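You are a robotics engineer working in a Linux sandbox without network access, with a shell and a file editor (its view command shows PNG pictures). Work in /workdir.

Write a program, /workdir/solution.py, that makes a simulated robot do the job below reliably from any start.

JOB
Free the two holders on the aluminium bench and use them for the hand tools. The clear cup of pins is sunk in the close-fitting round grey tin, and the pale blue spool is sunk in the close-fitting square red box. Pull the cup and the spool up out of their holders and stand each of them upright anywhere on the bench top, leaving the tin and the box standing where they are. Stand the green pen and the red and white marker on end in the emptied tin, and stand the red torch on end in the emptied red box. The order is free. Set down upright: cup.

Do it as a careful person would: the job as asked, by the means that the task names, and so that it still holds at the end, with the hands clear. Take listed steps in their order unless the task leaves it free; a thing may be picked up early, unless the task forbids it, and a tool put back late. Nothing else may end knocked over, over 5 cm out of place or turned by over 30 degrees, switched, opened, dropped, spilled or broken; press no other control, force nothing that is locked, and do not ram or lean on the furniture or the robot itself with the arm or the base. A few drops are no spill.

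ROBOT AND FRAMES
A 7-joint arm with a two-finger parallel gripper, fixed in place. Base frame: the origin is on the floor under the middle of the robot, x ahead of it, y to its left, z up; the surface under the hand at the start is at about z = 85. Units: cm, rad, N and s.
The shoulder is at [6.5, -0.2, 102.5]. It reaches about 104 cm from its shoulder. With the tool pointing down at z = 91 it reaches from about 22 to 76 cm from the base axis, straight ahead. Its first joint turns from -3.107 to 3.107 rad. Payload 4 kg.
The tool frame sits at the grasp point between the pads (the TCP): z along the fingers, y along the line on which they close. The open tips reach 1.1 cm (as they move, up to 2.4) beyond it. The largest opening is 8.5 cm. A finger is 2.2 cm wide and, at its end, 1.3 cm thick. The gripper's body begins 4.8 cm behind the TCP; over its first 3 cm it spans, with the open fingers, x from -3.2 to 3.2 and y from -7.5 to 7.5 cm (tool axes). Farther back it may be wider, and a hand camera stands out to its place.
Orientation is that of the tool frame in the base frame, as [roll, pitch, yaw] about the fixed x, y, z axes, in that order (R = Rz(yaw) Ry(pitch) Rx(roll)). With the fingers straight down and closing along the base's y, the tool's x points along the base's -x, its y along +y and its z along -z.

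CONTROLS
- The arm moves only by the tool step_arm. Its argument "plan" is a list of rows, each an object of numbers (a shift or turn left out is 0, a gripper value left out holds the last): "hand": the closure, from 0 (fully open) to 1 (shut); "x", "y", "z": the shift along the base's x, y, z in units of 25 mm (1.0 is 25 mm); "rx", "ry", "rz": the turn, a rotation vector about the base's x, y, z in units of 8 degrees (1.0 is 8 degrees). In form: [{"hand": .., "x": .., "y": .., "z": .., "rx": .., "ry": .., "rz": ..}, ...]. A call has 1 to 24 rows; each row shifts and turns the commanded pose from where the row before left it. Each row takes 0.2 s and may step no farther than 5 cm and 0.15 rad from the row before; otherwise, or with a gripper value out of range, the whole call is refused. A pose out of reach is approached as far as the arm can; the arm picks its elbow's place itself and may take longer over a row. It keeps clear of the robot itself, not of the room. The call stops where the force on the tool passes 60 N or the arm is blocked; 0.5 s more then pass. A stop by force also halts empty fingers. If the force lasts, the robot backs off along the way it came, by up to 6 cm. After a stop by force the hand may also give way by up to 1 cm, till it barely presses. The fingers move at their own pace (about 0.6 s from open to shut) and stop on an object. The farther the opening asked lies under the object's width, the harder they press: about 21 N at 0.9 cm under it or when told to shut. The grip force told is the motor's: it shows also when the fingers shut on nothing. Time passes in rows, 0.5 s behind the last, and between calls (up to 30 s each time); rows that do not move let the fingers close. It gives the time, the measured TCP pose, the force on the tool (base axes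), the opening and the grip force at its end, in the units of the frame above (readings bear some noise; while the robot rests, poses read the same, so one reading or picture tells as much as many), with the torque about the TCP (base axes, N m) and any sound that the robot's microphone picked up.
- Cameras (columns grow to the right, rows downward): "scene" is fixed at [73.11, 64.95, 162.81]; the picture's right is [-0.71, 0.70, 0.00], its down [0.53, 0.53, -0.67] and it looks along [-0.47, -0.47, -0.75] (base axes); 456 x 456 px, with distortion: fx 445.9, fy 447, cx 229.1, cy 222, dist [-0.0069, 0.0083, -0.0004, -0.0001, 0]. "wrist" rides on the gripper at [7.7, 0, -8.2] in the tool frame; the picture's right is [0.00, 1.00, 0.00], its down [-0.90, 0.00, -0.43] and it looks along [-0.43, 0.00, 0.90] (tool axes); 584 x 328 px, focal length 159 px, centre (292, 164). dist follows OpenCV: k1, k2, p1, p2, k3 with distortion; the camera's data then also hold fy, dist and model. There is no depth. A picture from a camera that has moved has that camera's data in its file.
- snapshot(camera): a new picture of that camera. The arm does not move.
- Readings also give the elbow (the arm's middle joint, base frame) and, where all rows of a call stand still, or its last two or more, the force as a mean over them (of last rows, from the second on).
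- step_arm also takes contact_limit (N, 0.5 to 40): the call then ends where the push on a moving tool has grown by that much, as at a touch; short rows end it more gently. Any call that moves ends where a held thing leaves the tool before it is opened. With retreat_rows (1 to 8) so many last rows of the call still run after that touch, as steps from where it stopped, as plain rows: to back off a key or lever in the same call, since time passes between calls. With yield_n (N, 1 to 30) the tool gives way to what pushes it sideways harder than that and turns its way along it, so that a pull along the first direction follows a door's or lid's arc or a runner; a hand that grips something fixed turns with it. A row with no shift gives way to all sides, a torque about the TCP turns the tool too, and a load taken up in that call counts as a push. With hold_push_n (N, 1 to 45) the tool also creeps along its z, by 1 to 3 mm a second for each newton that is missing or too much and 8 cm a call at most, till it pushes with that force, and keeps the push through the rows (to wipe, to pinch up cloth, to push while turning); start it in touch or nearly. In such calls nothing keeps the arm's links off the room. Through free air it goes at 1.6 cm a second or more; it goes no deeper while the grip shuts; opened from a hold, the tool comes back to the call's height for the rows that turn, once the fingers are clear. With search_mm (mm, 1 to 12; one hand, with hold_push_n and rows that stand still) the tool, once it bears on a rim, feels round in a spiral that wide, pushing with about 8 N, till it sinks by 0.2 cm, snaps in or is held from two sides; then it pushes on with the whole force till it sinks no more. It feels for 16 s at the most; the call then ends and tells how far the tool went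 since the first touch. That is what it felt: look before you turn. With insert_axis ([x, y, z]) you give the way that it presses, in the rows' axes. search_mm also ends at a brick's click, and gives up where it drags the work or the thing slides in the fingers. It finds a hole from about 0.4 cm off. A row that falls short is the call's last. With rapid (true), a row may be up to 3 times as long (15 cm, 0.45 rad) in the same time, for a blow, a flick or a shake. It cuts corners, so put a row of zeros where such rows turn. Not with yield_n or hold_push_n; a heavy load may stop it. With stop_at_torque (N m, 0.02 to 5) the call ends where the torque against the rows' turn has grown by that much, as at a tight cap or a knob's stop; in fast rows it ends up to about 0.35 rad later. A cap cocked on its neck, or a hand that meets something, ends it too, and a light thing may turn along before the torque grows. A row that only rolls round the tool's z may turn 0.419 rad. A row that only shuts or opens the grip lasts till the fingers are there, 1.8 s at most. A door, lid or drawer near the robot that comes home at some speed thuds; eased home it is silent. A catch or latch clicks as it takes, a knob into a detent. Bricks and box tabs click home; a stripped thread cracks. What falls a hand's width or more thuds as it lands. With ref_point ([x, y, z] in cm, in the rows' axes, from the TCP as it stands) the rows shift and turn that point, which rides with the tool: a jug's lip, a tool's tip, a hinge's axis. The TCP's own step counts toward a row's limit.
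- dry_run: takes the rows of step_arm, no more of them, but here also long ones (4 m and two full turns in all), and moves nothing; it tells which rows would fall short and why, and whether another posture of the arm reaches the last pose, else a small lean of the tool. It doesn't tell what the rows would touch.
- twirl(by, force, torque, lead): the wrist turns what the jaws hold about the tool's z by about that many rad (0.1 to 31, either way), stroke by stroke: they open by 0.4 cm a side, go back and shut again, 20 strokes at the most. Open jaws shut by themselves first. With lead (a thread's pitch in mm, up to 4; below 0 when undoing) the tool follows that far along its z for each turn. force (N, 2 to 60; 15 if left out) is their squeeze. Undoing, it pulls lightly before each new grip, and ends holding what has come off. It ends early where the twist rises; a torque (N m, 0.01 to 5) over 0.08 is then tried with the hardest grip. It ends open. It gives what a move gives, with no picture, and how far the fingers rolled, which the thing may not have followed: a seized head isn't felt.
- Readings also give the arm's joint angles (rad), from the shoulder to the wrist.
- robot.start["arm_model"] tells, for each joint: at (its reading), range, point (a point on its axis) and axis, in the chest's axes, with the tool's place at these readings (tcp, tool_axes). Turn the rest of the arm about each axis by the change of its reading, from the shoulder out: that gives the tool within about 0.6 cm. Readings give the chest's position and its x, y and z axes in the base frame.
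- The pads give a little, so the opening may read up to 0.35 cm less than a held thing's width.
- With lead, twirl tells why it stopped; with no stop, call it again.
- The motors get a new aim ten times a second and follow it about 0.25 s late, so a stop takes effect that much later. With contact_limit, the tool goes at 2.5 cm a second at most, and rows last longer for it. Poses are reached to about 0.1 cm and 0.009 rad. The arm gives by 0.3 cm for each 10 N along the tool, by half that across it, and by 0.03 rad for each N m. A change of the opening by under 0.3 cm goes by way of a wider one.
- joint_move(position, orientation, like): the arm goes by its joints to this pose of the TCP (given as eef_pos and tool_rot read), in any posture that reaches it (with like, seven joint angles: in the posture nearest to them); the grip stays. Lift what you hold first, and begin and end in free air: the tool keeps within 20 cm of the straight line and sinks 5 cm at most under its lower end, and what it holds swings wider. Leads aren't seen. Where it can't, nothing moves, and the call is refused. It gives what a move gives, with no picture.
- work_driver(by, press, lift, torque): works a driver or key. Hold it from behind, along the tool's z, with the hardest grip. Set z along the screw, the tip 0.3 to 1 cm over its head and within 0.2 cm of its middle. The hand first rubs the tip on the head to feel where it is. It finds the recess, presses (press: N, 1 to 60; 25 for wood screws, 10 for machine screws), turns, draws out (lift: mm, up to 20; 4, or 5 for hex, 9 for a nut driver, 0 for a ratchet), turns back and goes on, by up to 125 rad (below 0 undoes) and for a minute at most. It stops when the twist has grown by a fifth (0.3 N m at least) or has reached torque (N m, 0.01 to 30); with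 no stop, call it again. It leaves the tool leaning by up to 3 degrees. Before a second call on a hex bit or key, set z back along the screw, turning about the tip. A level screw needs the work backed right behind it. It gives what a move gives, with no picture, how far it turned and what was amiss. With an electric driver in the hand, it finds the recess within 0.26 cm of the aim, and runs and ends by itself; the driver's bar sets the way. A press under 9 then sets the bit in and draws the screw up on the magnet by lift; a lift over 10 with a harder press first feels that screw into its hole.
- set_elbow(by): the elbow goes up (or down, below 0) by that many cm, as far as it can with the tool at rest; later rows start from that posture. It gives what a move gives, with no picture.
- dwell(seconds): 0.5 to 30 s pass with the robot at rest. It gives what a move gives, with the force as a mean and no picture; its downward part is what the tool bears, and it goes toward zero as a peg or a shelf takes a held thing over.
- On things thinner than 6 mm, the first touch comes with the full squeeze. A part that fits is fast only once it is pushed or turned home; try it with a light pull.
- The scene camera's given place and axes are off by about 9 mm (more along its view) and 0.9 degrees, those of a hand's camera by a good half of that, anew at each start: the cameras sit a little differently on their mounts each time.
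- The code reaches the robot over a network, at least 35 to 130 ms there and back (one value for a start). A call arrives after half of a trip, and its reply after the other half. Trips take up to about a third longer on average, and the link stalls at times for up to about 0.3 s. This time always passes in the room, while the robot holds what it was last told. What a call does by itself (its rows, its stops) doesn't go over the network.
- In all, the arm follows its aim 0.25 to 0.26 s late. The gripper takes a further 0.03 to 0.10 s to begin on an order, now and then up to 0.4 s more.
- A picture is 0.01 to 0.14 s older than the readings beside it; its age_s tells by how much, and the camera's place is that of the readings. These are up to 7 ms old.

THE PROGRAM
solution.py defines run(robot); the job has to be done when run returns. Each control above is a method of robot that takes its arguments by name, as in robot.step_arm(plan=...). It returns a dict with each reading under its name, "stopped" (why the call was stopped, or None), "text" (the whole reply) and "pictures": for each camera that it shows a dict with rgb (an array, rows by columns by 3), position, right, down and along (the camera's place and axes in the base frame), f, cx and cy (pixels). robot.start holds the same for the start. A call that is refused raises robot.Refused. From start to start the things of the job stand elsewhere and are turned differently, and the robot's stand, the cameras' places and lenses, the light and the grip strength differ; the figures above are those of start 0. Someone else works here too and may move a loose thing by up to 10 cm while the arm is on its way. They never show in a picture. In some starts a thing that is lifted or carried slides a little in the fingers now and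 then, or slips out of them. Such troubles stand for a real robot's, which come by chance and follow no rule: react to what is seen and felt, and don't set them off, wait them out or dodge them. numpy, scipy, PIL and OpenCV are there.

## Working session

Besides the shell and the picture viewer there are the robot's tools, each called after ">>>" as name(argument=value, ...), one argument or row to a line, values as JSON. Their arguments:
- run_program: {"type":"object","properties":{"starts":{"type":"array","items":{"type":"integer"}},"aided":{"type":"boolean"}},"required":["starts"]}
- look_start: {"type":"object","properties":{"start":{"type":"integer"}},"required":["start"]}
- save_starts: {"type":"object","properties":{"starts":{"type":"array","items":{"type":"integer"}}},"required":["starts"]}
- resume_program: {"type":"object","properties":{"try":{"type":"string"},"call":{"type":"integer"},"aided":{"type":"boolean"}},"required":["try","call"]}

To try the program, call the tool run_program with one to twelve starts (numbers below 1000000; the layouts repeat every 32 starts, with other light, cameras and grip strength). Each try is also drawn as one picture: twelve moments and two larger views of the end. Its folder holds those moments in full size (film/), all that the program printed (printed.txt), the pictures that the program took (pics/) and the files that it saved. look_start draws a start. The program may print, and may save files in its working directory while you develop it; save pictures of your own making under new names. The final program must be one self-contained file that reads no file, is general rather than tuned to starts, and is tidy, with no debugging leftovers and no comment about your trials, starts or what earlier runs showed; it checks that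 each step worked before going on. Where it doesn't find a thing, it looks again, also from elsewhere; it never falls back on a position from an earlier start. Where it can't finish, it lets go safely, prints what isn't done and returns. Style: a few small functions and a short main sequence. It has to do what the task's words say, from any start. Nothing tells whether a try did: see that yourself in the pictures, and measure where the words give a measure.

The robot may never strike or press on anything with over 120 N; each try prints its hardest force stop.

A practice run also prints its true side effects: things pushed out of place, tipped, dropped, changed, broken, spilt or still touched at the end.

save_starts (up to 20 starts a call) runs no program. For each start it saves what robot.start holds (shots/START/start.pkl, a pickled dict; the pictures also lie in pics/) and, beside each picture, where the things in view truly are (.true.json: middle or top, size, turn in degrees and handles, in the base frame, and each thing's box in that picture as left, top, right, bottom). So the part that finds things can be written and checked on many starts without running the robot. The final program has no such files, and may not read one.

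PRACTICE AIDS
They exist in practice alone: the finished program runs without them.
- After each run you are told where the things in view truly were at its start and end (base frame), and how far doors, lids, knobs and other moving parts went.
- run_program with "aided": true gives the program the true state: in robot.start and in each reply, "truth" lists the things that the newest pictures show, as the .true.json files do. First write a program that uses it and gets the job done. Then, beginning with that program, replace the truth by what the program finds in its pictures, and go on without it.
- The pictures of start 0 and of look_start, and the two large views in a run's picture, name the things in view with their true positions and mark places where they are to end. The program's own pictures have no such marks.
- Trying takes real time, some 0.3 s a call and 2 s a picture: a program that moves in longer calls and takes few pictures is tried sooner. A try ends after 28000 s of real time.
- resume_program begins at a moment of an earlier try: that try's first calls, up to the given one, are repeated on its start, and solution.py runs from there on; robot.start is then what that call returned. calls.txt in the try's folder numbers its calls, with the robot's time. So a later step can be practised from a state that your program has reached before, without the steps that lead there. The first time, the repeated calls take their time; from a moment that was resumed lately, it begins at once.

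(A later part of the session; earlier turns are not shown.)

```bash
cd /workdir && cat core.py
```

```text
"""Free the tin and the box, then stand the hand tools on end in them.

Things are found by fitting their outlines to the pictures. Each grasp is chosen
among many by the strain on the joints and the room around the hand.
Units: cm and rad, in the base frame.
"""
from collections import namedtuple
from contextlib import suppress

import cv2
import numpy as np
from scipy.ndimage import map_coordinates, maximum_filter1d
from scipy.spatial import cKDTree
from scipy.spatial.transform import Rotation

BENCH = 85.0
FLOOR = BENCH + 0.4  # the inside bottom of a holder
OPEN = 8.53
UP = np.array([0.0, 0.0, 1.0])
SHOULDER = np.array([6.5, 0.0, 102.5])
AROUND = np.radians(np.arange(0, 360, 15))


class Setback(Exception):
    """A step did not go as planned."""


# ---------------------------------------------------------------- geometry

def norm(v):
    return np.linalg.norm(v, axis=-1)


def unit(v):
    return v / norm(v)[..., None]


def ramp(x, low, high):
    return np.clip((x - low) / (high - low), 0, 1)


def heading(angle):
    return np.stack([np.cos(angle), np.sin(angle), np.zeros_like(angle)], -1)


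def azimuth(p):
    return np.arctan2(p[..., 1] - SHOULDER[1], p[..., 0] - SHOULDER[0])


def level(pose, z):
    """The points at height z over poses (x, y, ...)."""
    return np.concatenate([pose[..., :2], np.full_like(pose[..., :1], z)], -1)


def frame(y, z):
    return np.stack([np.cross(y, z), y, z], -1)


def pointing(yaw, tilt):
    """Hand orientations: fingers down, tipped towards yaw, with the camera on that side."""
    tilt = np.asarray(tilt)[..., None]
    return frame(heading(yaw - np.pi / 2), np.sin(tilt) * heading(yaw) - np.cos(tilt) * UP)


def tube(foot, axis, length, radius):
    """Points on a cylinder's wall."""
    side = unit(np.cross(axis, [0.6, 0.5, 0.4]))
    ring = radius * heading(AROUND)[:, :2] @ [side, np.cross(axis, side)]
    return (foot + np.linspace(0, length, int(length) + 2)[:, None, None] * axis + ring).reshape(-1, 3)


def bench_grid(step, z):
    x, y = np.meshgrid(np.arange(-25, 100, step), np.arange(-45, 95, step))
    points = np.stack([x, y, np.full(x.shape, z)], -1).reshape(-1, 3)
    return points[abs(norm(points[:, :2] - SHOULDER[:2]) - 50) < 40]


# ---------------------------------------------------------------- seeing

class View:
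    """A picture as colour maps that can be read at points in space."""

    def __init__(self, picture, shift=np.zeros(3), on_wrist=False):
        self.axes = np.array([picture["right"], picture["down"], picture["along"]])
        self.position = picture["position"] + shift @ self.axes
        self.focal = np.array([picture["f"], picture.get("fy", picture["f"])])
        self.centre = np.array([picture["cx"], picture["cy"]]) - 0.5
        self.dist = picture.get("dist", (0, 0))
        rgb = picture["rgb"].astype(np.float32) + 8
        r, g, b = np.moveaxis(rgb, -1, 0)
        value, grey = rgb.max(-1), np.log(rgb.mean(-1))
        solid = (value < 0.45 * np.percentile(value, 70)) | (rgb.min(-1) < 0.55 * value)
        solid = cv2.morphologyEx(solid.astype(np.float32), cv2.MORPH_CLOSE, np.ones((9, 9)))
        rough = cv2.morphologyEx(cv2.GaussianBlur(grey, (0, 0), 1), cv2.MORPH_GRADIENT, np.ones((3, 3)))
        tint = np.log(b / r)
        bare = (solid == 0) & (rough < 0.15) & (tint > -0.08)
        v, u = (np.indices(grey.shape) - self.centre[::-1, None, None]) / self.focal[0]
        hidden = np.where(on_wrist & (v > 0.1 + 0.5 * np.maximum(abs(u) - 0.55, 0)), np.nan, 0)
        self.maps = {
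            "red": ramp(1 - np.maximum(g, b) / r, 0.15, 0.45),
            "green": ramp(1 - np.maximum(r, b) / g, 0.03, 0.22),
            "blue": tint.clip(0) / 0.1,
            "dark": -grey / 0.3,
            "black": -value.clip(50, 170) / 70,
            "solid": solid + hidden,
            "bare": bare + hidden,
        }

    def read(self, colour, points):
        """The map's values at the points, NaN where they are out of sight."""
        ray = (points - self.position) @ self.axes.T
        uv = ray[..., :2] / np.maximum(ray[..., 2:], 1e-3)
        r2 = np.minimum((uv * uv).sum(-1, keepdims=True), 1)
        uv = self.centre + self.focal * uv * (1 + self.dist[0] * r2 + self.dist[1] * r2 * r2)
        return map_coordinates(self.maps[colour], [uv[..., 1], uv[..., 0]], order=1, cval=np.nan)

    def contrast(self, colour, inner, outer):
        return np.nan_to_num(np.clip(self.read(colour, inner) - self.read(colour, outer), -1, 1))

    def blur(self, points, slack):
        """How far to either side of an edge to read, in cm."""
        return np.maximum(1.1 * norm(points - self.position) / self.focal[0], slack)[..., None]


class Upright:
    """A thing of upright outlines (colour, half width, foot, top, square). Pose: x, y, yaw."""

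    def __init__(self, name, *outlines):
        self.name, self.outlines = name, outlines
        self.top = BENCH + max(outline[3] for outline in outlines)
        self.yaws = AROUND[:6] if outlines[0][4] else AROUND[:1]

    @staticmethod
    def rim(poses, half, square):
        """Points round the outline on the bench, and their outward normals."""
        if square:
            normal = heading(poses[:, 2:] + np.repeat(AROUND[::6], 8))
            offset = normal + np.tile(np.linspace(-0.85, 0.85, 8), 4)[:, None] * np.cross(UP, normal)
        else:
            normal = offset = heading(np.linspace(0, 2 * np.pi, 32, endpoint=False))
        return level(poses, BENCH)[:, None] + half * offset, normal

    def score(self, view, poses, slack):
        scores = []
        for colour, half, foot, top, square in self.outlines:
            points, normal = self.rim(poses, half, square)
            to_camera = view.position - points
            facing = (to_camera * normal).sum(-1) / norm(to_camera[..., :2]).clip(5)
            far_side = facing < 0 if square else ramp(facing, 0.3, -0.3)
            points = points + (foot + (top - foot) * far_side)[..., None] * UP
            gap = view.blur(points, slack) * normal
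            scores.append(view.contrast(colour, points - gap, points + gap).mean(1))
        return np.mean(scores, 0)

    def guesses(self, views, points):
        colour, _, _, top, _ = self.outlines[0]
        middles, ring = (points + top / 2 * UP)[:, None], heading(AROUND[::3])
        blob = sum(view.contrast(colour, middles + 3 * ring, middles + 7.5 * ring).mean(1) for view in views)
        points = points[np.argsort(-blob)[:1000]]
        return np.c_[np.repeat(points[:, :2], len(self.yaws), 0), np.tile(self.yaws, len(points))]

    def cloud(self, pose):
        return np.vstack([self.rim(pose[None], half, square)[0][0] + z * UP
                          for _, half, _, top, square in self.outlines for z in np.linspace(0, top, 7)])


class Tool:
    """A rod of coloured bands (colour, from, to, radius, sharp ends), measured from the end it is to stand on.

    Its pose when lying is x and y of its middle and the yaw from that end to the other.
    """

    yaws = np.radians(np.arange(0, 360, 7.5))

    def __init__(self, name, length, width, grips, bands, slope=0.0):
        self.name, self.length, self.width, self.grips = name, length, width, grips
        self.bands, self.slope = bands, slope
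        self.radius = max(band[3] for band in bands)

    def lying(self, poses):
        """The foot and the axis of the tool as it lies on the bench."""
        axis = unit(heading(poses[..., 2]) + self.slope * UP)
        return level(poses - axis * self.length / 2, BENCH + self.radius - 2.5 * self.slope), axis

    def match(self, view, foot, axis, slack, bands=None):
        """How well the view shows the bands' sides and ends, for each foot and axis."""
        scores, weights = [], []
        for colour, start, end, radius, *ends in bands or self.bands:
            spine = foot + np.linspace(start, end, int(end - start) + 3)[:, None, None] * axis
            ray, gap = unit(spine - view.position), view.blur(spine, max(slack, 0.17 * radius))
            sine = norm(np.cross(axis, ray)).clip(0.2)[..., None]
            side = np.cross(axis, ray) / sine
            left, right = (view.contrast(colour, spine + k * (radius - gap).clip(0), spine + k * (radius + gap))
                           for k in (side, -side))
            scores.append((np.minimum(left, right) / 2 + (left + right) / 4)[1:-1].mean(0))
            weights.append(np.sqrt(end - start))
            for i in ends:
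                outward = axis if i else -axis
                near = np.cross(axis, side[i]) * radius
                if (end if i else start) in (0, self.length):
                    near = near * 0.85 * np.sign((outward * ray[i]).sum(-1, keepdims=True))
                step = outward * gap[i] / sine[i]
                scores.append(view.contrast(colour, spine[i] + near - step, spine[i] + near + step))
                weights.append(0.5)
        return np.average(scores, 0, weights)

    def score(self, view, poses, slack):
        return self.match(view, *self.lying(poses), slack)

    def guesses(self, views, points):
        colour, start, end = self.bands[0][:3]
        tinted = np.nan_to_num([view.read(colour, level(points, BENCH + self.radius)) for view in views]) > 0.4
        points = points[tinted.sum(0) >= min(len(views), 2)]
        yaws = np.tile(self.yaws, len(points))
        middles = np.repeat(points, len(self.yaws), 0) + (self.length - start - end) / 2 * heading(yaws)
        return np.c_[middles[:, :2], yaws]

    def cloud(self, pose):
        return tube(*self.lying(pose), self.length, self.radius)


def climb(score, x, spread, rounds=9, count=150):
    """Improve x by ever narrower random sampling; returns it with its score."""
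    random = np.random.default_rng(0)
    for k in range(rounds):
        tries = x + random.normal(size=(count, len(x))) * spread * 0.7 ** k
        tries[0] = x
        x = tries[np.argsort(-score(tries))[:6]].mean(0)
    return x, score(x[None])[0]


def best_fit(score, guesses, spread):
    """Refine the three most promising guesses that lie apart, and keep the best."""
    rough, fits = score(guesses, 0.5), []
    for _ in range(3):
        guess = guesses[rough.argmax()]
        x, _ = climb(lambda tries: score(tries, 0.4), guess, spread, 4, 80)
        fits.append(climb(lambda tries: score(tries, 0), x, 0.6 * spread))
        rough[norm(guesses[:, :2] - guess[:2]) < 2] = -9
    return max(fits, key=lambda fit: fit[1])


def find(thing, views, near=None, within=14):
    """The thing's pose by the two views that show it best, or None."""
    def score(poses, slack):
        return np.sort([thing.score(view, poses, slack) for view in views], 0)[-2:].mean(0)

    points = bench_grid(0.7, BENCH)
    if near is not None:
        points = points[norm(points[:, :2] - near[:2]) < within]
    guesses = thing.guesses(views, points)
    if not len(guesses):
        return None
    pose, fit = best_fit(score, guesses, np.array([0.5, 0.5, 0.08]))
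    return pose if fit > 0.45 else None


def camera_shift(picture, p, R):
    """How far the wrist camera sits off its stated place, from the edges of the open fingertips."""
    y = OPEN / 2
    edges = [((0.94, y + 0.1, 1.1), (0.94, y + 0.55, 1.1), (0.8, 0, 0.6), 8),
             ((0.94, y, 1.1), (-0.94, y, 1.1), (0, -1, 0), 6),
             ((-0.94, y, 1.1), (-0.94, y, -2.4), (0, -1, 0), 10),
             ((0.94, y + 0.79, 1.1), (0.94, y + 0.79, 0.4), (0, 1, 0), 2)]
    points = np.vstack([np.linspace(a, b, n + 2)[1:-1] for a, b, _, n in edges])
    normals = np.vstack([[normal] * n for _, _, normal, n in edges])
    points, normals = (np.vstack([v, v * [1, -1, 1]]) @ R.T for v in (points, normals))
    view = View(picture)

    def score(shifts, gaps):
        at = p + points - (shifts @ view.axes)[:, None]
        return np.mean([view.contrast("black", at - gap * normals, at + gap * normals) for gap in gaps], (0, 2))

    shift, _ = climb(lambda x: score(x, (0.15, 0.3, 0.5)), np.zeros(3), np.array([0.5, 0.5, 1.0]), 8, 600)
    return climb(lambda x: score(x, (0.05, 0.1)), shift, np.array([0.08, 0.08, 0.16]), 8)


# ---------------------------------------------------------------- the things

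TIN_WALL = ("dark", 3.73, 0, 7.0, False)
BOX_WALL = ("red", 3.9, 0, 5.7, True)
TIN = Upright("tin", TIN_WALL)
BOX = Upright("box", BOX_WALL)
FULL_BOX = Upright("box", BOX_WALL, ("blue", 3.4, 9.6, 9.9, False))
FROM, TO = 0, -1
TORCH = Tool("torch", 16.7, 2.95, (10.0, 12.5), [("red", 0, 3.95, 2.2, FROM), ("red", 5.95, 16.7, 1.45, TO)], slope=-0.06)
MARKER = Tool("marker", 13.5, 1.8, (10.5, 6.5, 2.5), [("red", 9.05, 13.5, 0.9, FROM, TO), ("red", 0, 0.85, 0.82, FROM, TO)])
PEN = Tool("pen", 14.2, 1.05, (10.8, 7.0, 3.0), [("green", 1.0, 9.1, 0.5, FROM, TO), ("dark", 9.1, 12.4, 0.5)])

Filling = namedtuple("Filling", "name width height grip full holder")
CUP = Filling("cup", 6.15, 8.5, 8.8, TIN, TIN)
SPOOL = Filling("spool", 6.8, 9.5, 8.6, FULL_BOX, BOX)

# A tool's foot goes `ahead` of the holder's middle, seen from the hand, and its top leans away by `lean`.
# `shows` are its bands that can be seen once it stands there.
Berth = namedtuple("Berth", "tool holder ahead lean shows")
BERTHS = (Berth(TORCH, BOX, 0.0, 0.0, [("red", 11.5, 16.7, 1.45, TO)]),
          Berth(PEN, TIN, 2.4, 0.16, [("green", 4.0, 9.1, 0.5, TO), PEN.bands[1]]),
          Berth(MARKER, TIN, -1.2, 0.0, MARKER.bands[:1]))


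class Bench:
    """What is known to stand on the bench: the job's things, and clutter carved out of the pictures."""

    def __init__(self):
        self.poses, self.clouds = {}, {"robot": tube(level(SHOULDER, 75), UP, 33, 5.5)}
        self.cells = bench_grid(1.25, BENCH)
        self.voxels = self.cells[:, None] + np.arange(0.5, 20, 1.5)[:, None] * UP
        self.solid = np.zeros(self.voxels.shape[:2], int)
        self.empty = np.zeros(self.voxels.shape[:2], bool)
        self.bare = np.zeros(len(self.cells), bool)
        self.ours = np.zeros(len(self.cells), bool)

    def carve(self, view):
        seen = view.read("solid", self.voxels)
        self.solid += seen > 0.5
        self.empty |= seen < 0.5
        self.bare |= view.read("bare", self.cells) > 0.9

    def note(self, name, cloud, pose=None):
        self.clouds[name], self.poses[name] = cloud, pose
        self.ours |= cKDTree(cloud[:, :2]).query(self.cells[:, :2])[0] < 3.8

    def obstacles(self, *left_out):
        stacked = np.logical_and.accumulate((self.solid > 1) & ~self.empty, 1) & ~self.ours[:, None]
        return cKDTree(np.vstack([self.voxels[stacked]] + [c for n, c in self.clouds.items() if n not in left_out]))

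    def forget(self, name):
        self.clouds.pop(name, None)
        self.poses.pop(name, None)

    def free_spots(self, place, radius):
        """Spots round a place for a thing of that radius, with a cost for clutter and for being in the way."""
        spots = np.vstack([place + distance * heading(AROUND) for distance in (8, 12, 14.5, 17, 20)])
< truncated lines 336-469 >
...1:] @ Rs[:-1].transpose(0, 2, 1)).as_rotvec()
        rows = []
        for shift, turn in zip(np.diff(ps, axis=0), turns):
            count = int(max(norm(shift) / step, norm(turn) / 0.14)) + 1
            values = np.r_[shift / 2.5, turn / np.radians(8)] / count
            rows += [dict(zip(("x", "y", "z", "rx", "ry", "rz"), values.tolist()))] * count
        for first in range(0, len(rows), 24):
            self.take(self.robot.step_arm(plan=rows[first:first + 24], **({"contact_limit": touch} if touch else {})))
            if self.reading["stopped"]:
                break
        if touch and self.reading["stopped"]:
            return True
        if norm(self.p - ps[-1]) > 1.5:
            raise Setback("the arm fell short")
        return False

    def line(self, p, R=None, **options):
        return self.follow([p], [self.R if R is None else R], **options)

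    def swing(self, p, R):
        """Go to a pose by the joints, in short legs, arching over whatever is in the way."""
        t = np.linspace(0, 1, 25)
        q = np.linspace(self.reading["joint angles"], self.arm.postures(p[None], R[None])[0][0], len(t))
        balls, obstacles = hand_balls(self.width), self.bench.obstacles()
        if self.load:
            balls = np.vstack([balls, self.load.balls])

        def room(lift):
            return gaps(*self.arm.forward(q - np.outer(lift, np.eye(7)[1]))[:2], balls, obstacles).min(1)

        lift = np.zeros(len(t))
        first, last = room(lift)[[0, -1]]
        wanted = np.minimum(4, np.minimum(first + 15 * t, last + 15 * (1 - t))) - 0.01
        for _ in range(15):
            lift += 0.03 * (room(lift) < wanted)
        legs = int(abs(q[-1] - q[0]).max() / 0.9) + 1
        stops = np.linspace(0, len(t) - 1, legs + 1).astype(int)
        way = (q - np.outer(maximum_filter1d(lift, 2 * (len(t) // legs) + 1), np.eye(7)[1]))[stops]
        way = way[(norm(way - q[0]) > 0) & (norm(way - q[-1]) > 0)]
        for position, orientation, like in [*zip(*self.arm.forward(way)[:2], way), (p, R, q[-1])]:
            try:
                angles = Rotation.from_matrix(orientation).as_euler("xyz")
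                self.take(self.robot.joint_move(position=position.tolist(), orientation=angles.tolist(), like=like.tolist()))
            except self.robot.Refused:
                self.line(position, orientation)
            if norm(self.p - position) > 1.5:
                raise Setback("the arm fell short")

    def cost(self, p, R, balls, obstacles, rise):
        """How awkward each pose is, with the way down to it: strain on the joints and lack of room."""
        cost = self.arm.postures(p, R)[1] + self.arm.postures(raised(p, R, rise), R)[1]
        room = np.min([gaps(p + height * UP, R, balls, obstacles) for height in (0, rise / 2, rise)], 0)
        return cost + (((3 - room).clip(0) / 1.5) ** 3).sum(1)

    def survey(self, height=118, swerve=0.0):
        """Views of the bench from three places above it."""
        self.grip(OPEN)
        stations = [(1.25 + swerve, 46), (0.7 + swerve, 31), (0.1 + swerve, 50)]
        views = []
        for yaw, distance in stations[::1 if azimuth(self.p) > 0.7 else -1]:
            with suppress(Setback):
                self.swing(level(SHOULDER + distance * heading(yaw), height), pointing(yaw, 0.25))
            views.append(self.look())
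        return views

    def note(self, thing, pose):
        if pose is not None:
            self.bench.note(thing.name, thing.cloud(pose), pose)
        return pose



# ---------------------------------------------------------------- the steps

def agree(thing, a, b, within):
    if a is None:
        return False
    turned = isinstance(thing, Tool) and norm(heading(a[2]) - heading(b[2])) > 0.2
    return norm(a[:2] - b[:2]) < within and not turned


def reach_for(hand, thing, grasps, costs, opening):
    """Come down to the best grasp, looking twice on the way and starting over if the thing has moved.

    Returns the thing's pose and the number of the grasp.
    """
    def look_again(expected):
        return hand.note(thing, find(thing, [hand.look()], expected))

    def grasp(pose):
        return [option[choice] for option in grasps(pose)]

    expected = hand.bench.poses.get(thing.name)
    for _ in range(5):
        if expected is None:
            raise Setback(f"the {thing.name} was not found")
        choice = costs(expected).argmin()
        p, R = grasp(expected)
        hand.swing(raised(p, R, 12), R)
        hand.grip(OPEN)
        pose = look_again(expected)
        if not agree(thing, pose, expected, 2.5):
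            expected = pose
            continue
        p, R = grasp(pose)
        hand.grip(opening)
        if hand.line(p + 4.5 * UP, R, touch=8):
            raise Setback("the hand met something on its way down")
        expected, pose = pose, look_again(pose)
        if agree(thing, pose, expected, 1.2):
            p, R = grasp(pose)
            hand.line(p + 3 * UP, R)
            if hand.line(p, R, step=0.3, touch=5) and hand.p[2] > p[2] + 0.6:
                raise Setback("the fingers met something")
            return pose, choice
        hand.line(raised(p, R, 12))
        expected = hand.bench.poses[thing.name]
    raise Setback(f"the {thing.name} could not be reached")


def close_on(hand, load):
    hand.grip(0)
    if abs(hand.width - load.width) > 0.55:
        hand.grip(hand.width + 2.5)
        raise Setback("the fingers did not close on it")
    hand.load = load


def lower(hand, p, R, way=UP):
    """Lower what is held towards p by touch; tells whether it came to bear at about that height."""
    return not hand.line(p + 3 * way, R, step=0.4, touch=3) and hand.line(p - 2.5 * way, R, step=0.2, touch=3)


def set_down(hand):
    """Put what is held on a bare spot of the bench, the same way up as it was, and rise clear of it."""
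    load, bench = hand.load, hand.bench
    spots, cost = bench.free_spots(load.place, load.radius)
    turns = Rotation.from_rotvec(np.outer(azimuth(spots) - azimuth(load.place), UP)).as_matrix()
    ps, Rs = spots + turns @ (load.p - load.place), turns @ load.R
    cost += hand.cost(ps, Rs, hand_balls(min(load.width + 2.5, OPEN)), bench.obstacles(), 10)
    for _ in range(3):
        best = cost.argmin()
        hand.swing(ps[best] + 9 * UP, Rs[best])
        if lower(hand, ps[best], Rs[best]):
            break
        hand.line(ps[best] + 9 * UP)
        cost[norm(spots - spots[best]) < 8] += 100
    else:
        hand.line(hand.p - 12 * UP, step=0.2, touch=3)
    hand.grip(load.width + 2.5)
    hand.line(hand.p + 5 * UP, step=1.5)
    hand.line(raised(hand.p, hand.R, 6))
    return spots[best]


def free_holder(hand, filling):
    """Pull the cup or the spool out of its holder and stand it on the bench."""
    holder, radius = filling.holder, filling.width / 2
    rise = holder.top - FLOOR + 3
    yaws, tilts = (a.ravel() for a in np.meshgrid(AROUND, np.radians([0, 10, 20, 30, 40])))
    Rs = pointing(yaws, tilts)
    Rs, tilts = np.concatenate([Rs, Rs * [-1, -1, 1]]), np.tile(tilts, 2)

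    def grasps(pose):
        return np.tile(level(pose, FLOOR + filling.grip), (len(Rs), 1)), Rs

    def costs(pose):
        return hand.cost(*grasps(pose), hand_balls(OPEN), hand.bench.obstacles(holder.name), rise) + 8 * tilts

    pose, _ = reach_for(hand, filling.full, grasps, costs, OPEN)
    place, p, R = level(pose, BENCH), hand.p - (FLOOR - BENCH) * UP, hand.R
    balls = np.array([[*((place + radius * UP - p) @ R), radius]])
    close_on(hand, Load(filling.name, filling.width, balls, place, radius, p, R))
    hand.line(hand.p + rise * UP, step=0.8)
    hand.note(holder, pose)
    hand.bench.note(filling.name, tube(set_down(hand), UP, filling.height, radius))
    hand.note(holder, find(holder, [hand.look()], pose, 3))


def in_hand(tool, p, R, pose):
    """The foot and axis of a lying tool in the hand's frame, once the fingers have centred it."""
    foot, axis = tool.lying(pose)
    return (foot - p) @ R * [1, 0, 1], unit(axis @ R * [1, 0, 1])


def tool_balls(tool, foot, axis):
    return np.c_[foot + np.linspace(0, tool.length, 8)[:, None] * axis, np.full(8, tool.radius)]


def standing_poses(hand, berth, foot, axis):
    """Hand poses, from all sides, that stand the held tool in its holder, and their costs."""
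    ahead = heading(AROUND)
    upright = np.cos(berth.lean) * UP + np.sin(berth.lean) * ahead
    Rs = frame(upright, unit(ahead - np.tan(berth.lean) * UP)) @ frame(axis, unit(UP - axis[2] * axis)).T
    ps = level(hand.bench.poses[berth.holder.name], FLOOR) + berth.ahead * ahead - Rs @ foot
    balls, obstacles = hand_balls(berth.tool.width + 2), hand.bench.obstacles(berth.tool.name)
    backed_off = gaps(ps - 7 * Rs[:, :, 2], Rs, balls, obstacles)
    cost = hand.cost(ps, Rs, np.vstack([balls, tool_balls(berth.tool, foot, axis)[::2]]), obstacles, 10)
    return ps, Rs, cost + (((2 - backed_off).clip(0) / 1.5) ** 3).sum(1)


def pick_up(hand, berth):
    """Take a lying tool near its top end; returns its foot and axis in the hand's frame.

    A tool that lies too close to something for that is taken anywhere, to be laid down in the open.
    """
    tool, opening = berth.tool, berth.tool.width + 2.5
    grips, tilts, sides = (a.ravel() for a in np.meshgrid(tool.grips, np.radians([-30, -15, 0, 10, 20, 30]), [1, -1]))
    proper = (grips > berth.holder.top - FLOOR + 3) & (tilts >= 0)

    def grasps(pose):
        foot, axis = tool.lying(pose)
        Rs = pointing(pose[2] + np.pi * (sides > 0), sides * tilts)
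        points = foot + grips[:, None] * axis
        above = BENCH + 0.12 + finger_reach(tool.width) * np.cos(tilts) + 1.1 * abs(np.sin(tilts)) - points[:, 2]
        return points - Rs[:, :, 2] * (above.clip(0.3) / np.cos(tilts))[:, None], Rs

    def costs(pose):
        ps, Rs = grasps(pose)
        later = [standing_poses(hand, berth, *in_hand(tool, p, R, pose))[2].min() for p, R in zip(ps[proper], Rs[proper])]
        cost = np.full(len(ps), min(later) + 10)
        cost[proper] = later + abs(grips[proper] - tool.grips[0])
        return cost + hand.cost(ps, Rs, hand_balls(opening), hand.bench.obstacles(tool.name), 8)

    pose, choice = reach_for(hand, tool, grasps, costs, opening)
    p, R = hand.p, hand.R
    foot, axis = in_hand(tool, p, R, pose)
    close_on(hand, Load(tool.name, tool.width, tool_balls(tool, foot, axis), level(pose, BENCH), tool.length / 2, p, R))
    hand.bench.forget(tool.name)
    hand.line(raised(p, R, 5), step=1)
    if not proper[choice]:
        raise Setback("it lies too close to something and is moved clear first")
    return foot, axis


def seen_in_hand(hand, tool, foot, axis):
    """The held tool's foot and axis in the hand's frame, after any sliding and pivoting."""
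    view, p, R = hand.look(), hand.p, hand.R
    grasp = -foot[0] / axis[0]
    pinch, pitch = foot + grasp * axis, np.arctan2(axis[2], axis[0])

    def held(x):
        """x: the slide along the axis, the pivot's arc at 10 cm, and the slide towards the fingertips."""
        angle = pitch + x[..., 1] / 10
        turned = heading(angle)[..., [0, 2, 1]]
        return pinch + x[..., 2:] * UP - (grasp + x[..., :1]) * turned, turned

    def score(x, slack):
        foot, axis = held(x)
        return tool.match(view, p + foot @ R.T, axis @ R.T, slack) - (x * x) @ [0.003, 0.003, 0.1]

    guesses = np.random.default_rng(0).uniform(-1, 1, (3000, 3)) * [6, 8, 0.7]
    x, fit = best_fit(score, guesses, np.array([0.4, 0.5, 0.2]))
    return held(x) if fit > 0.3 else (foot, axis)


def find_standing(hand, berth, views):
    """Look for the tool on end in its holder; notes how it stands and tells whether it is there."""
    tool, floor = berth.tool, level(hand.bench.poses[berth.holder.name], FLOOR)
    depth, room = berth.holder.top - FLOOR, 3.9 - tool.radius

    def stance(x):
        """x: the offsets from the holder's middle at the rim and at the foot."""
        foot = floor + level(x[..., 2:], 0)
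        return foot, unit(floor + level(x, depth) - foot)

    def score(x, slack):
        outside = (norm(x.reshape(-1, 2, 2)) - room).clip(0).sum(1)
        return np.sort([tool.match(view, *stance(x), slack, berth.shows) for view in views], 0)[-2:].mean(0) - outside

    guesses = np.random.default_rng(0).uniform(-room, room, (6000, 4))
    x, fit = best_fit(score, guesses, np.full(4, 0.4))
    if fit > 0.5:
        hand.bench.note(tool.name, tube(*stance(x), tool.length, tool.radius))
    return fit > 0.5


def stand_tool(hand, berth):
    """Pick a tool up, turn it on end, lower it into its holder and let go."""
    tool, rise = berth.tool, berth.holder.top - FLOOR + 3.5
    foot, axis = pick_up(hand, berth)
    ps, Rs, cost = standing_poses(hand, berth, foot, axis)
    p, R = ps[cost.argmin()], Rs[cost.argmin()]
    seen_in_hand(hand, tool, foot, axis)
    hand.swing(p + rise * UP - 0.6 * berth.ahead * heading(AROUND[cost.argmin()]), R)
    seen_in_hand(hand, tool, foot, axis)
    if not lower(hand, p, R, R @ axis):
        raise Setback(f"it did not reach the bottom of the {berth.holder.name}")
    hand.grip(tool.width + 2)
    hand.line(hand.p - 7 * R[:, 2], step=1.5)
    hand.line(raised(hand.p, R, 9))
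    hand.grip(OPEN)
    if not find_standing(hand, berth, [hand.look()]):
        raise Setback(f"it was not seen standing in the {berth.holder.name}")


def back_off(hand):
    """After a setback: let things come to rest, rise clear, and put down what is still held."""
    with suppress(Setback):
        hand.take(hand.robot.dwell(seconds=2))
    with suppress(Setback):
        hand.line(raised(hand.p, hand.R, np.clip(107 - hand.p[2], 0, 10)))
        if hand.load:
            set_down(hand)


def take_stock(hand, freed, attempt):
    """Survey the bench and note where things are; returns the steps still to do."""
    views = hand.survey(*((118, 0.0), (112, -0.3), (118, 0.25))[attempt % 3])
    steps = []
    for filling in (CUP, SPOOL):
        thing = filling.holder if filling in freed else filling.full
        hand.note(thing, find(thing, views))
        if filling not in freed:
            steps.append((free_holder, filling))
    for berth in BERTHS:
        hand.bench.forget(berth.tool.name)
        if berth.holder not in [f.holder for f in freed] or not find_standing(hand, berth, views):
            hand.note(berth.tool, find(berth.tool, views))
            steps.append((stand_tool, berth))
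    return steps


def run(robot):
    hand, freed = Hand(robot), []
    for attempt in range(8):
        steps = take_stock(hand, freed, attempt)
        if not steps:
            print("Done.")
            return
        try:
            for step, item in steps:
                step(hand, item)
                freed += [item] * (step is free_holder)
        except (Setback, robot.Refused) as setback:
            print(f"{item[0] if step is free_holder else item[0].name}: {setback}")
            back_off(hand)
    print("Not done")
```

```bash
cd /workdir && cat dbg.py ed.py summ.py lg.sh looks.py off.py && ls runs | tail -20
```

```text
# ================================================================ development wrapper
import pickle as _pk, time as _tm, traceback as _tb
_L = open('log.txt', 'w'); _D = {'looks': [], 'finds': []}; _T = {}; _last = {}
_N = dict(tin='scrap tin', box='reject box', torch='torch', pen='pen', marker='marker pen', cup='pin cup', spool='sleeving spool')
def _log(*a): print(*a, file=_L, flush=True)
def _r(x, n=1): return np.round(np.asarray(x, float), n).tolist()
class _Spy:
    def __init__(s, robot): s.r = robot; s.start = robot.start; s.Refused = robot.Refused; s.now = robot.start; s.up(robot.start); _D['start'] = {k: v for k, v in robot.start.items() if k != 'pictures'}
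    def up(s, r):
        for t in r.get('truth', []): _T[t['name']] = t
    def snapshot(s, camera):
        r = s.r.snapshot(camera=camera); s.up(r); pic = dict(r['pictures'][camera]); pic['rgb'] = cv2.imencode('.png', pic['rgb'])[1]
        _D['looks'].append(dict(camera=camera, pic=pic, truth=dict(_T), fresh=[t['name'] for t in r.get('truth', [])], reading={k: v for k, v in s.now.items() if k not in ('pictures', 'truth', 'text')}))
        return r
    def __getattr__(s, n):
        def f(**k):
            try: r = getattr(s.r, n)(**k)
            except s.Refused as x: _log('  REFUSED', n, str(x)[:100], _r(k.get('like', []))); raise
            s.now = r
            snd = [l for l in r['text'].split('\n') if 'sound' in l or 'hear' in l]
            what = 'grip %.2f' % k['plan'][0]['hand'] if 'plan' in k and 'hand' in k['plan'][0] else '%s %d' % (n[:4], len(k.get('plan', [])))
            _log('    ', what, 't%.0f' % r['t'], _r(r['eef_pos']), 'w', r['width'], 'F', _r(r['force'], 0), 'q', _r(r['joint angles']), (r['stopped'] or '')[:60], *snd, 'LIKE %.2f' % abs(np.array(k['like']) - r['joint angles']).max() if 'like' in k else '')
            return r
        return f
def _wrap(name, after, owner=None):
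    f = getattr(owner, name) if owner else globals()[name]
    def g(*a, **k):
        r = f(*a, **k); after(r, *a, **k); return r
    setattr(owner, name, g) if owner else globals().__setitem__(name, g)
def _truth(*names):
    for n in names:
        t = _T.get(_N[n])
        if t: _log('  TRUTH', n, t['centre'], 'yaw', t['yaw'], 'tilt', t['tilt'], 'z', t['foot_top_z'])
def _found(r, thing, views, near=None, within=0):
    t = _T.get(_N[thing.name]); x, fit = _last.pop('fit', (np.zeros(3), -1)); e = ''
    if t:
        m = 90 if thing.name == 'box' else 360
        e = 'err %s %.0f' % (_r(x[:2] - t['centre'][:2], 2), 0 if thing.name == 'tin' else (np.degrees(x[2]) - t['yaw'] - 180 * (thing.name == 'torch') + m / 2) % m - m / 2)
    _log('  FIND', thing.name, 'look', len(_D['looks']) - 1, 'n', len(views), _r(x), 'fit %.2f' % fit, e, 'NONE' if r is None else '')
    _D['finds'].append((thing.name, len(getattr(thing, 'outlines', ())), len(_D['looks']) - 1, len(views), near))
def _stood(r, hand, berth, views):
    _log('  STAND', berth.tool.name, 'look', len(_D['looks']) - 1, _r(_last['fit'][0]), 'fit %.2f' % _last['fit'][1], r); _truth(berth.tool.name, berth.holder.name)
def _inhand(r, hand, tool, foot, axis):
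    t = _T.get(_N[tool.name]); _D['looks'][-1]['held'] = (tool.name, foot, axis); x, fit = _last['fit']; e = ''
    if t:
        c = (np.array(t['centre']) - hand.p) @ hand.R
        e = 'true off before %s after %s' % tuple(_r(c - f - a * tool.length / 2, 1) for f, a in ((foot, axis), r)) + ' tilt %s est %.0f' % (t['tilt'], np.degrees(np.arcsin((hand.R @ r[1])[2])))
    if t: _log('  SLIDE', tool.name, _r(c - foot - axis * tool.length / 2), 'h %.1f' % (t['foot_top_z'][1] - t['foot_top_z'][0]), 'dz %.1f' % (t['foot_top_z'][0] - (hand.p + hand.R @ foot)[2]), 'fit', _r(x), '%.2f' % fit)
    _log('  INHAND', tool.name, 'look', len(_D['looks']) - 1, _r(x), 'fit %.2f' % fit, e)
_wrap('best_fit', lambda r, *a: _last.update(fit=r)); _wrap('find', _found); _wrap('find_standing', _stood)
_wrap('camera_shift', lambda r, *a: (_D.setdefault('cal', []).append(r), _log('     CAL', _r(r[0], 2), '%.2f' % r[1])))
_wrap('close_on', lambda r, hand, thing: (_last.update(tool=thing.name), _log('  HELD', thing.name, hand.width, 'tilt %.0f' % np.degrees(np.arccos(-hand.R[2, 2])), 'cam', 'up' if hand.R[2, 0] > 0.05 else 'dn' if hand.R[2, 0] < -0.05 else '-')))
_wrap('lower', lambda r, hand, p, *a: _log('  LOWER %.2f' % (hand.p[2] - p[2]), r))
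_wrap('free_holder', lambda r, hand, f: _truth(f.name, f.holder.name))
_wrap('seen_in_hand', _inhand)
_run = run; _print = print
def print(*a, **k):
    _print(*a, **k)
    if 'file' not in k: _print('  PRINT', *a, file=_L, flush=True)
def run(robot):
    t0 = _tm.process_time()
    try: _run(_Spy(robot))
    except Exception as x: _log(_tb.format_exc()); _print('CRASH', repr(x))
    finally:
        if _T: _truth('cup', 'spool', 'tin', 'box', 'torch', 'pen', 'marker')
        _log('  CPU %.0f' % (_tm.process_time() - t0)); _pk.dump(_D, open('log.pkl', 'wb'))
class Ed:
    def __init__(s,f='core.py'): s.f=f; s.s=open(f).read()
    def rep(s,a,b):
        assert s.s.count(a)==1,(s.s.count(a),a); s.s=s.s.replace(a,b)
    def between(s,a,b,new):
        i=s.s.index(a); j=s.s.index(b,i) if b else len(s.s); s.s=s.s[:i]+new+s.s[j:]
    def save(s):
        open(s.f,'w').write(s.s); compile(s.s,s.f,'exec')
        open('solution.py','w').write(open('core.py').read()+open('dbg.py').read())
import sys,glob,re
for run in sys.argv[1:]:
  for d in sorted(glob.glob('runs/%03d_start*'%int(run)),key=lambda d:int(d.split('start')[1])):
    L=open(d+'/log.txt').read().split('\n'); out=[]
    for l in L:
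        w=l.split()
        if not w: continue
        if w[0]=='PRINT': out.append('['+' '.join(w[1:])[:48]+']')
        if w[0]=='HELD': out.append('%s%s%s'%(w[1][:2],w[4],w[6][0]))
        if w[0]=='LOWER' and (abs(float(w[1]))>0.6 or w[2]!='True'): out.append('low'+w[1])
        if w[0]=='SLIDE':
            v=eval(re.search(r'\[.*?\]',l).group())
            if max(map(abs,v))>0.7: out.append('SLIDE%s h%s dz%s'%(v,w[w.index('h')+1],w[w.index('dz')+1]))
        if w[0]=='Traceback': out.append('CRASH')
        if w[0]=='CPU': out.append('cpu'+w[1])
    T=[l for l in L if l.startswith('  TRUTH')][-7:]
    top={l.split()[1]:eval(l[l.index(' z ')+3:])[1] for l in T}
    print(d.split('start')[1]+':',' '.join(out),' '.join('%s%.1f'%(k[:2],top[k]) for k in top if k not in('tin','box')))
#!/bin/bash
# usage: lg.sh run pattern
for d in runs/$1_start*; do echo "== $d"; grep -h "$2" $d/log.txt | cut -c1-${3:-150}; done
import sys,pickle,cv2,numpy as np,glob
def load(run):
    d=glob.glob('runs/%03d_*'%int(run))[0] if str(run).isdigit() else run
    D=pickle.load(open(d+'/log.pkl','rb'))
    for l in D['looks']: l['pic']['rgb']=cv2.imdecode(l['pic']['rgb'],1)
    return D
def sheet(ims,cols,sc=1.0,out='pics/z.png'):
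    H=max(i.shape[0] for i in ims); W=max(i.shape[1] for i in ims)
    ims=[cv2.copyMakeBorder(i,0,H-i.shape[0],0,W-i.shape[1],0) for i in ims]
    while len(ims)%cols: ims.append(np.zeros_like(ims[0]))
    im=np.vstack([np.hstack(ims[i:i+cols]) for i in range(0,len(ims),cols)])
    cv2.imwrite(out,cv2.resize(im,None,fx=sc,fy=sc,interpolation=cv2.INTER_AREA)[:,:,::-1])
if __name__=='__main__':
    ims=[]
    for a in sys.argv[3:]:
        run,ks=a.split(':'); D=load(run)
        for k in ks.split(','):
            im=D['looks'][int(k)]['pic']['rgb'].copy()
            if im.shape[0]>400: im=cv2.resize(im,(328,328),interpolation=cv2.INTER_AREA)
            cv2.putText(im,run+':'+k,(3,14),0,0.5,(255,255,0),2); ims.append(im)
    sheet(ims,int(sys.argv[1]),float(sys.argv[2]))
# offline replay helpers
from core import *
import core, looks
N=dict(tin='scrap tin', box='reject box', torch='torch', pen='pen', marker='marker pen')
TH={('tin',1):TIN,('box',1):BOX,('box',2):FULL_BOX,('torch',0):TORCH,('pen',0):PEN,('marker',0):MARKER}
def pose_of(l): return np.array(l['reading']['eef_pos']),Rotation.from_euler('xyz',l['reading']['tool_rot']).as_matrix()
def shift(D):
    c=D.get('cal') or [camera_shift(l['pic'],*pose_of(l)) for l in D['looks'][:6]]
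    return np.median([s for s,f in sorted(c,key=lambda s:s[1])[len(c)//2:]],0)
def views(D):
    sh=shift(D); return [View(l['pic'],sh,True) if l['camera']=='wrist' else View(l['pic']) for l in D['looks']]
def err(th,x,t):
    m=90 if th.name=='box' else 360
    return np.r_[x[:2]-t['centre'][:2],0 if th is TIN else (np.degrees(x[2])-t['yaw']-180*(th is TORCH)+m/2)%m-m/2]
010_start1
010_start2
010_start6
011_start0
011_start1
011_start2
011_start6
012_start0
013_start12
013_start18
013_start22
013_start23
013_start28
013_start3
013_start4
013_start5
013_start6
013_start7
013_start8
013_start9
```

```bash
cd /workdir && sed -n 330,475p core.py
```

```text
        self.poses.pop(name, None)

    def free_spots(self, place, radius):
        """Spots round a place for a thing of that radius, with a cost for clutter and for being in the way."""
        spots = np.vstack([place + distance * heading(AROUND) for distance in (8, 12, 14.5, 17, 20)])

        def gap(points):
            return cKDTree(points[:, :2]).query(spots[:, :2])[0] - radius

        cost = 40 * ramp(gap(self.cells[~self.bare]), 4, 0) + 0.08 * norm(spots - place)
        for name, cloud in self.clouds.items():
            cost += 40 * ramp(gap(cloud), 4, 1) + (1 if name in ("tin", "box", "cup") else 6) * ramp(gap(cloud), 15, 3) ** 2
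            if name in ("tin", "box"):
                cost += 4 * ramp(gap(np.linspace(cloud.mean(0), SHOULDER, 30)), 15, 3)
        return spots, cost


# ---------------------------------------------------------------- the arm

class Arm:
    """The arm's kinematics, for many postures at once."""

    def __init__(self, start):
        model, origin, chest = start["arm_model"], np.array(start["chest position"]), np.array(start["chest axes"])
        self.at = np.array(model["at"])
        self.low, self.high = np.array(model["range"]).T
        self.points, self.axes = origin + model["point"] @ chest, unit(model["axis"] @ chest)
        self.tcp, self.tool = origin + model["tcp"] @ chest, (model["tool_axes"] @ chest).T

    def forward(self, q):
        """The hand's poses and the Jacobians (lengths in units of 30 cm)."""
        R, shift, points, axes = np.tile(np.eye(3), (len(q), 1, 1)), 0, [], []
        for angle, point, axis in zip((q - self.at).T[..., None, None], self.points, self.axes):
            points.append(R @ point + shift)
            axes.append(R @ axis)
            K = np.cross(np.eye(3), axis)
            R = R @ (np.eye(3) + np.sin(angle) * K + (1 - np.cos(angle)) * (K @ K))
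            shift = points[-1] - R @ point
        p = R @ self.tcp + shift
        return p, R @ self.tool, np.concatenate([np.cross(axes, p - points) / 30, axes], 2).transpose(1, 2, 0)

    def postures(self, p, R):
        """Elbow-up joint angles for the poses, and how near each comes to a limit."""
        q = np.tile([0, 0.5, 0, 1.4, 0, 1.1, 0], (len(p), 1))
        q[:, 0] = azimuth(p - 31 * R[:, :, 2])
        roll = self.forward(q)[1].transpose(0, 2, 1) @ R
        q[:, 6] = np.arctan2(roll[:, 0, 1] - roll[:, 1, 0], roll[:, 0, 0] + roll[:, 1, 1])
        for k in range(32):
            now_p, now_R, J = self.forward(q)
            error = np.c_[(p - now_p) / 30, np.cross(now_R, R, axis=1).sum(2) / 2][..., None]
            pull = (-0.3 * (k < 25) * q * np.eye(7)[2])[..., None]
            Jt = J.transpose(0, 2, 1)
            step = (pull + Jt @ np.linalg.solve(J @ Jt + 1e-3 * np.eye(6), error - J @ pull))[..., 0]
            q = (q + step / np.maximum(1, 2 * abs(step).max(1, keepdims=True)) + np.pi) % (2 * np.pi) - np.pi
            q[:, 3] = q[:, 3].clip(0.1, 2.9)
        margin = np.minimum(q - self.low - 0.2 * np.eye(7)[3], self.high - q)
        strain = (((0.35 - margin).clip(0) / 0.2) ** 2).sum(1) + 0.2 * q[:, 4] ** 2 + ramp(abs(q[:, 5]), 0.35, 0) ** 2
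        return q, np.where((norm(error[..., 0]) < 0.005) & (margin.min(1) > 0), strain, 1000)


def finger_reach(width):
    """How far the fingertips reach beyond the TCP."""
    return np.interp(width, [2.1, 4.25, 6.1, 8.5], [2.42, 2.2, 1.88, 1.07])


def hand_balls(width):
    """Balls (x, y, z, radius) in the tool frame that fill the hand and wrist; the first four are the fingers."""
    side = np.array([(0, width / 2 + 0.6, finger_reach(width) - 1.3, 1.2), (0, width / 2 + 1.7, -2.5, 1.8),
                     (0, 0.15 * width + 4.2, -6.3, 2.2), (6.5, 2.5, -17, 3.0)])
    wrist = [(0, 0, -8.5, 3.8), (8.2, 0, -9.3, 3.0)] + [(0, 0, z, 4.7) for z in (-13, -18, -24, -31)]
    return np.vstack([np.stack([side, side * [1, -1, 1, 1]], 1).reshape(-1, 4), wrist])


def gaps(p, R, balls, obstacles):
    """The room round each ball at each pose; the bench counts for all but the fingers."""
    centres = p[:, None] + balls[:, :3] @ R.transpose(0, 2, 1)
    room = obstacles.query(centres, distance_upper_bound=10)[0].clip(0, 10)
    room[:, 4:] = np.minimum(room, centres[..., 2] - BENCH)[:, 4:]
    return room - balls[:, 3]


def raised(p, R, height):
    """The poses lifted by that much, and drawn in where the arm would come to be stretched out."""
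    wrist = p + height * UP - 31 * R[..., 2] - SHOULDER
    excess = norm(wrist[..., :2]) - np.sqrt(71 ** 2 - wrist[..., 2] ** 2)
    return p + height * UP - excess.clip(0, height / 2)[..., None] * unit(wrist * [1, 1, 0])


# What is held: balls that fill it, its place on the bench, and the pose of the hand that sets it down there.
Load = namedtuple("Load", "name width balls place radius p R")


class Hand:
    """The robot's moves and looks."""

    def __init__(self, robot):
        self.robot, self.reading = robot, robot.start
        self.arm, self.bench = Arm(robot.start), Bench()
        self.load = None
        self.shifts = []  # measurements of the wrist camera's shift, each with its fit

    @property
    def p(self):
        return np.array(self.reading["eef_pos"])

    @property
    def R(self):
        return Rotation.from_euler("xyz", self.reading["tool_rot"]).as_matrix()

    @property
    def width(self):
        return self.reading["width"]

    def look(self, camera="wrist"):
        picture = self.robot.snapshot(camera=camera)["pictures"][camera]
        if camera != "wrist":
            return View(picture)
        if self.width > OPEN - 0.15 and len(self.shifts) < 8:
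            self.shifts.append(camera_shift(picture, self.p, self.R))
        best = sorted(self.shifts, key=lambda shift: shift[1])[len(self.shifts) // 2:]
        view = View(picture, np.median([shift for shift, _ in best], 0), on_wrist=True)
        if not self.load:
            self.bench.carve(view)
        return view

    def grip(self, width):
        self.reading = self.robot.step_arm(plan=[{"hand": max(1 - width / OPEN, 0)}])
        self.load = None

    def take(self, reading):
        self.reading = reading
        if self.load and self.width < 0.55 * self.load.width:
            self.load = None
            raise Setback("it slipped out of the fingers")

    def follow(self, ps, Rs, step=4.5, touch=None):
        """Go through the poses; with touch (N), stop at a contact and tell whether there was one."""
        ps, Rs = np.vstack([self.p, ps]), np.concatenate([[self.R], Rs])
        turns = Rotation.from_matrix(Rs[1:] @ Rs[:-1].transpose(0, 2, 1)).as_rotvec()
        rows = []
        for shift, turn in zip(np.diff(ps, axis=0), turns):
            count = int(max(norm(shift) / step, norm(turn) / 0.14)) + 1
            values = np.r_[shift / 2.5, turn / np.radians(8)] / count
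            rows += [dict(zip(("x", "y", "z", "rx", "ry", "rz"), values.tolist()))] * count
        for first in range(0, len(rows), 24):
            self.take(self.robot.step_arm(plan=rows[first:first + 24], **({"contact_limit": touch} if touch else {})))
```

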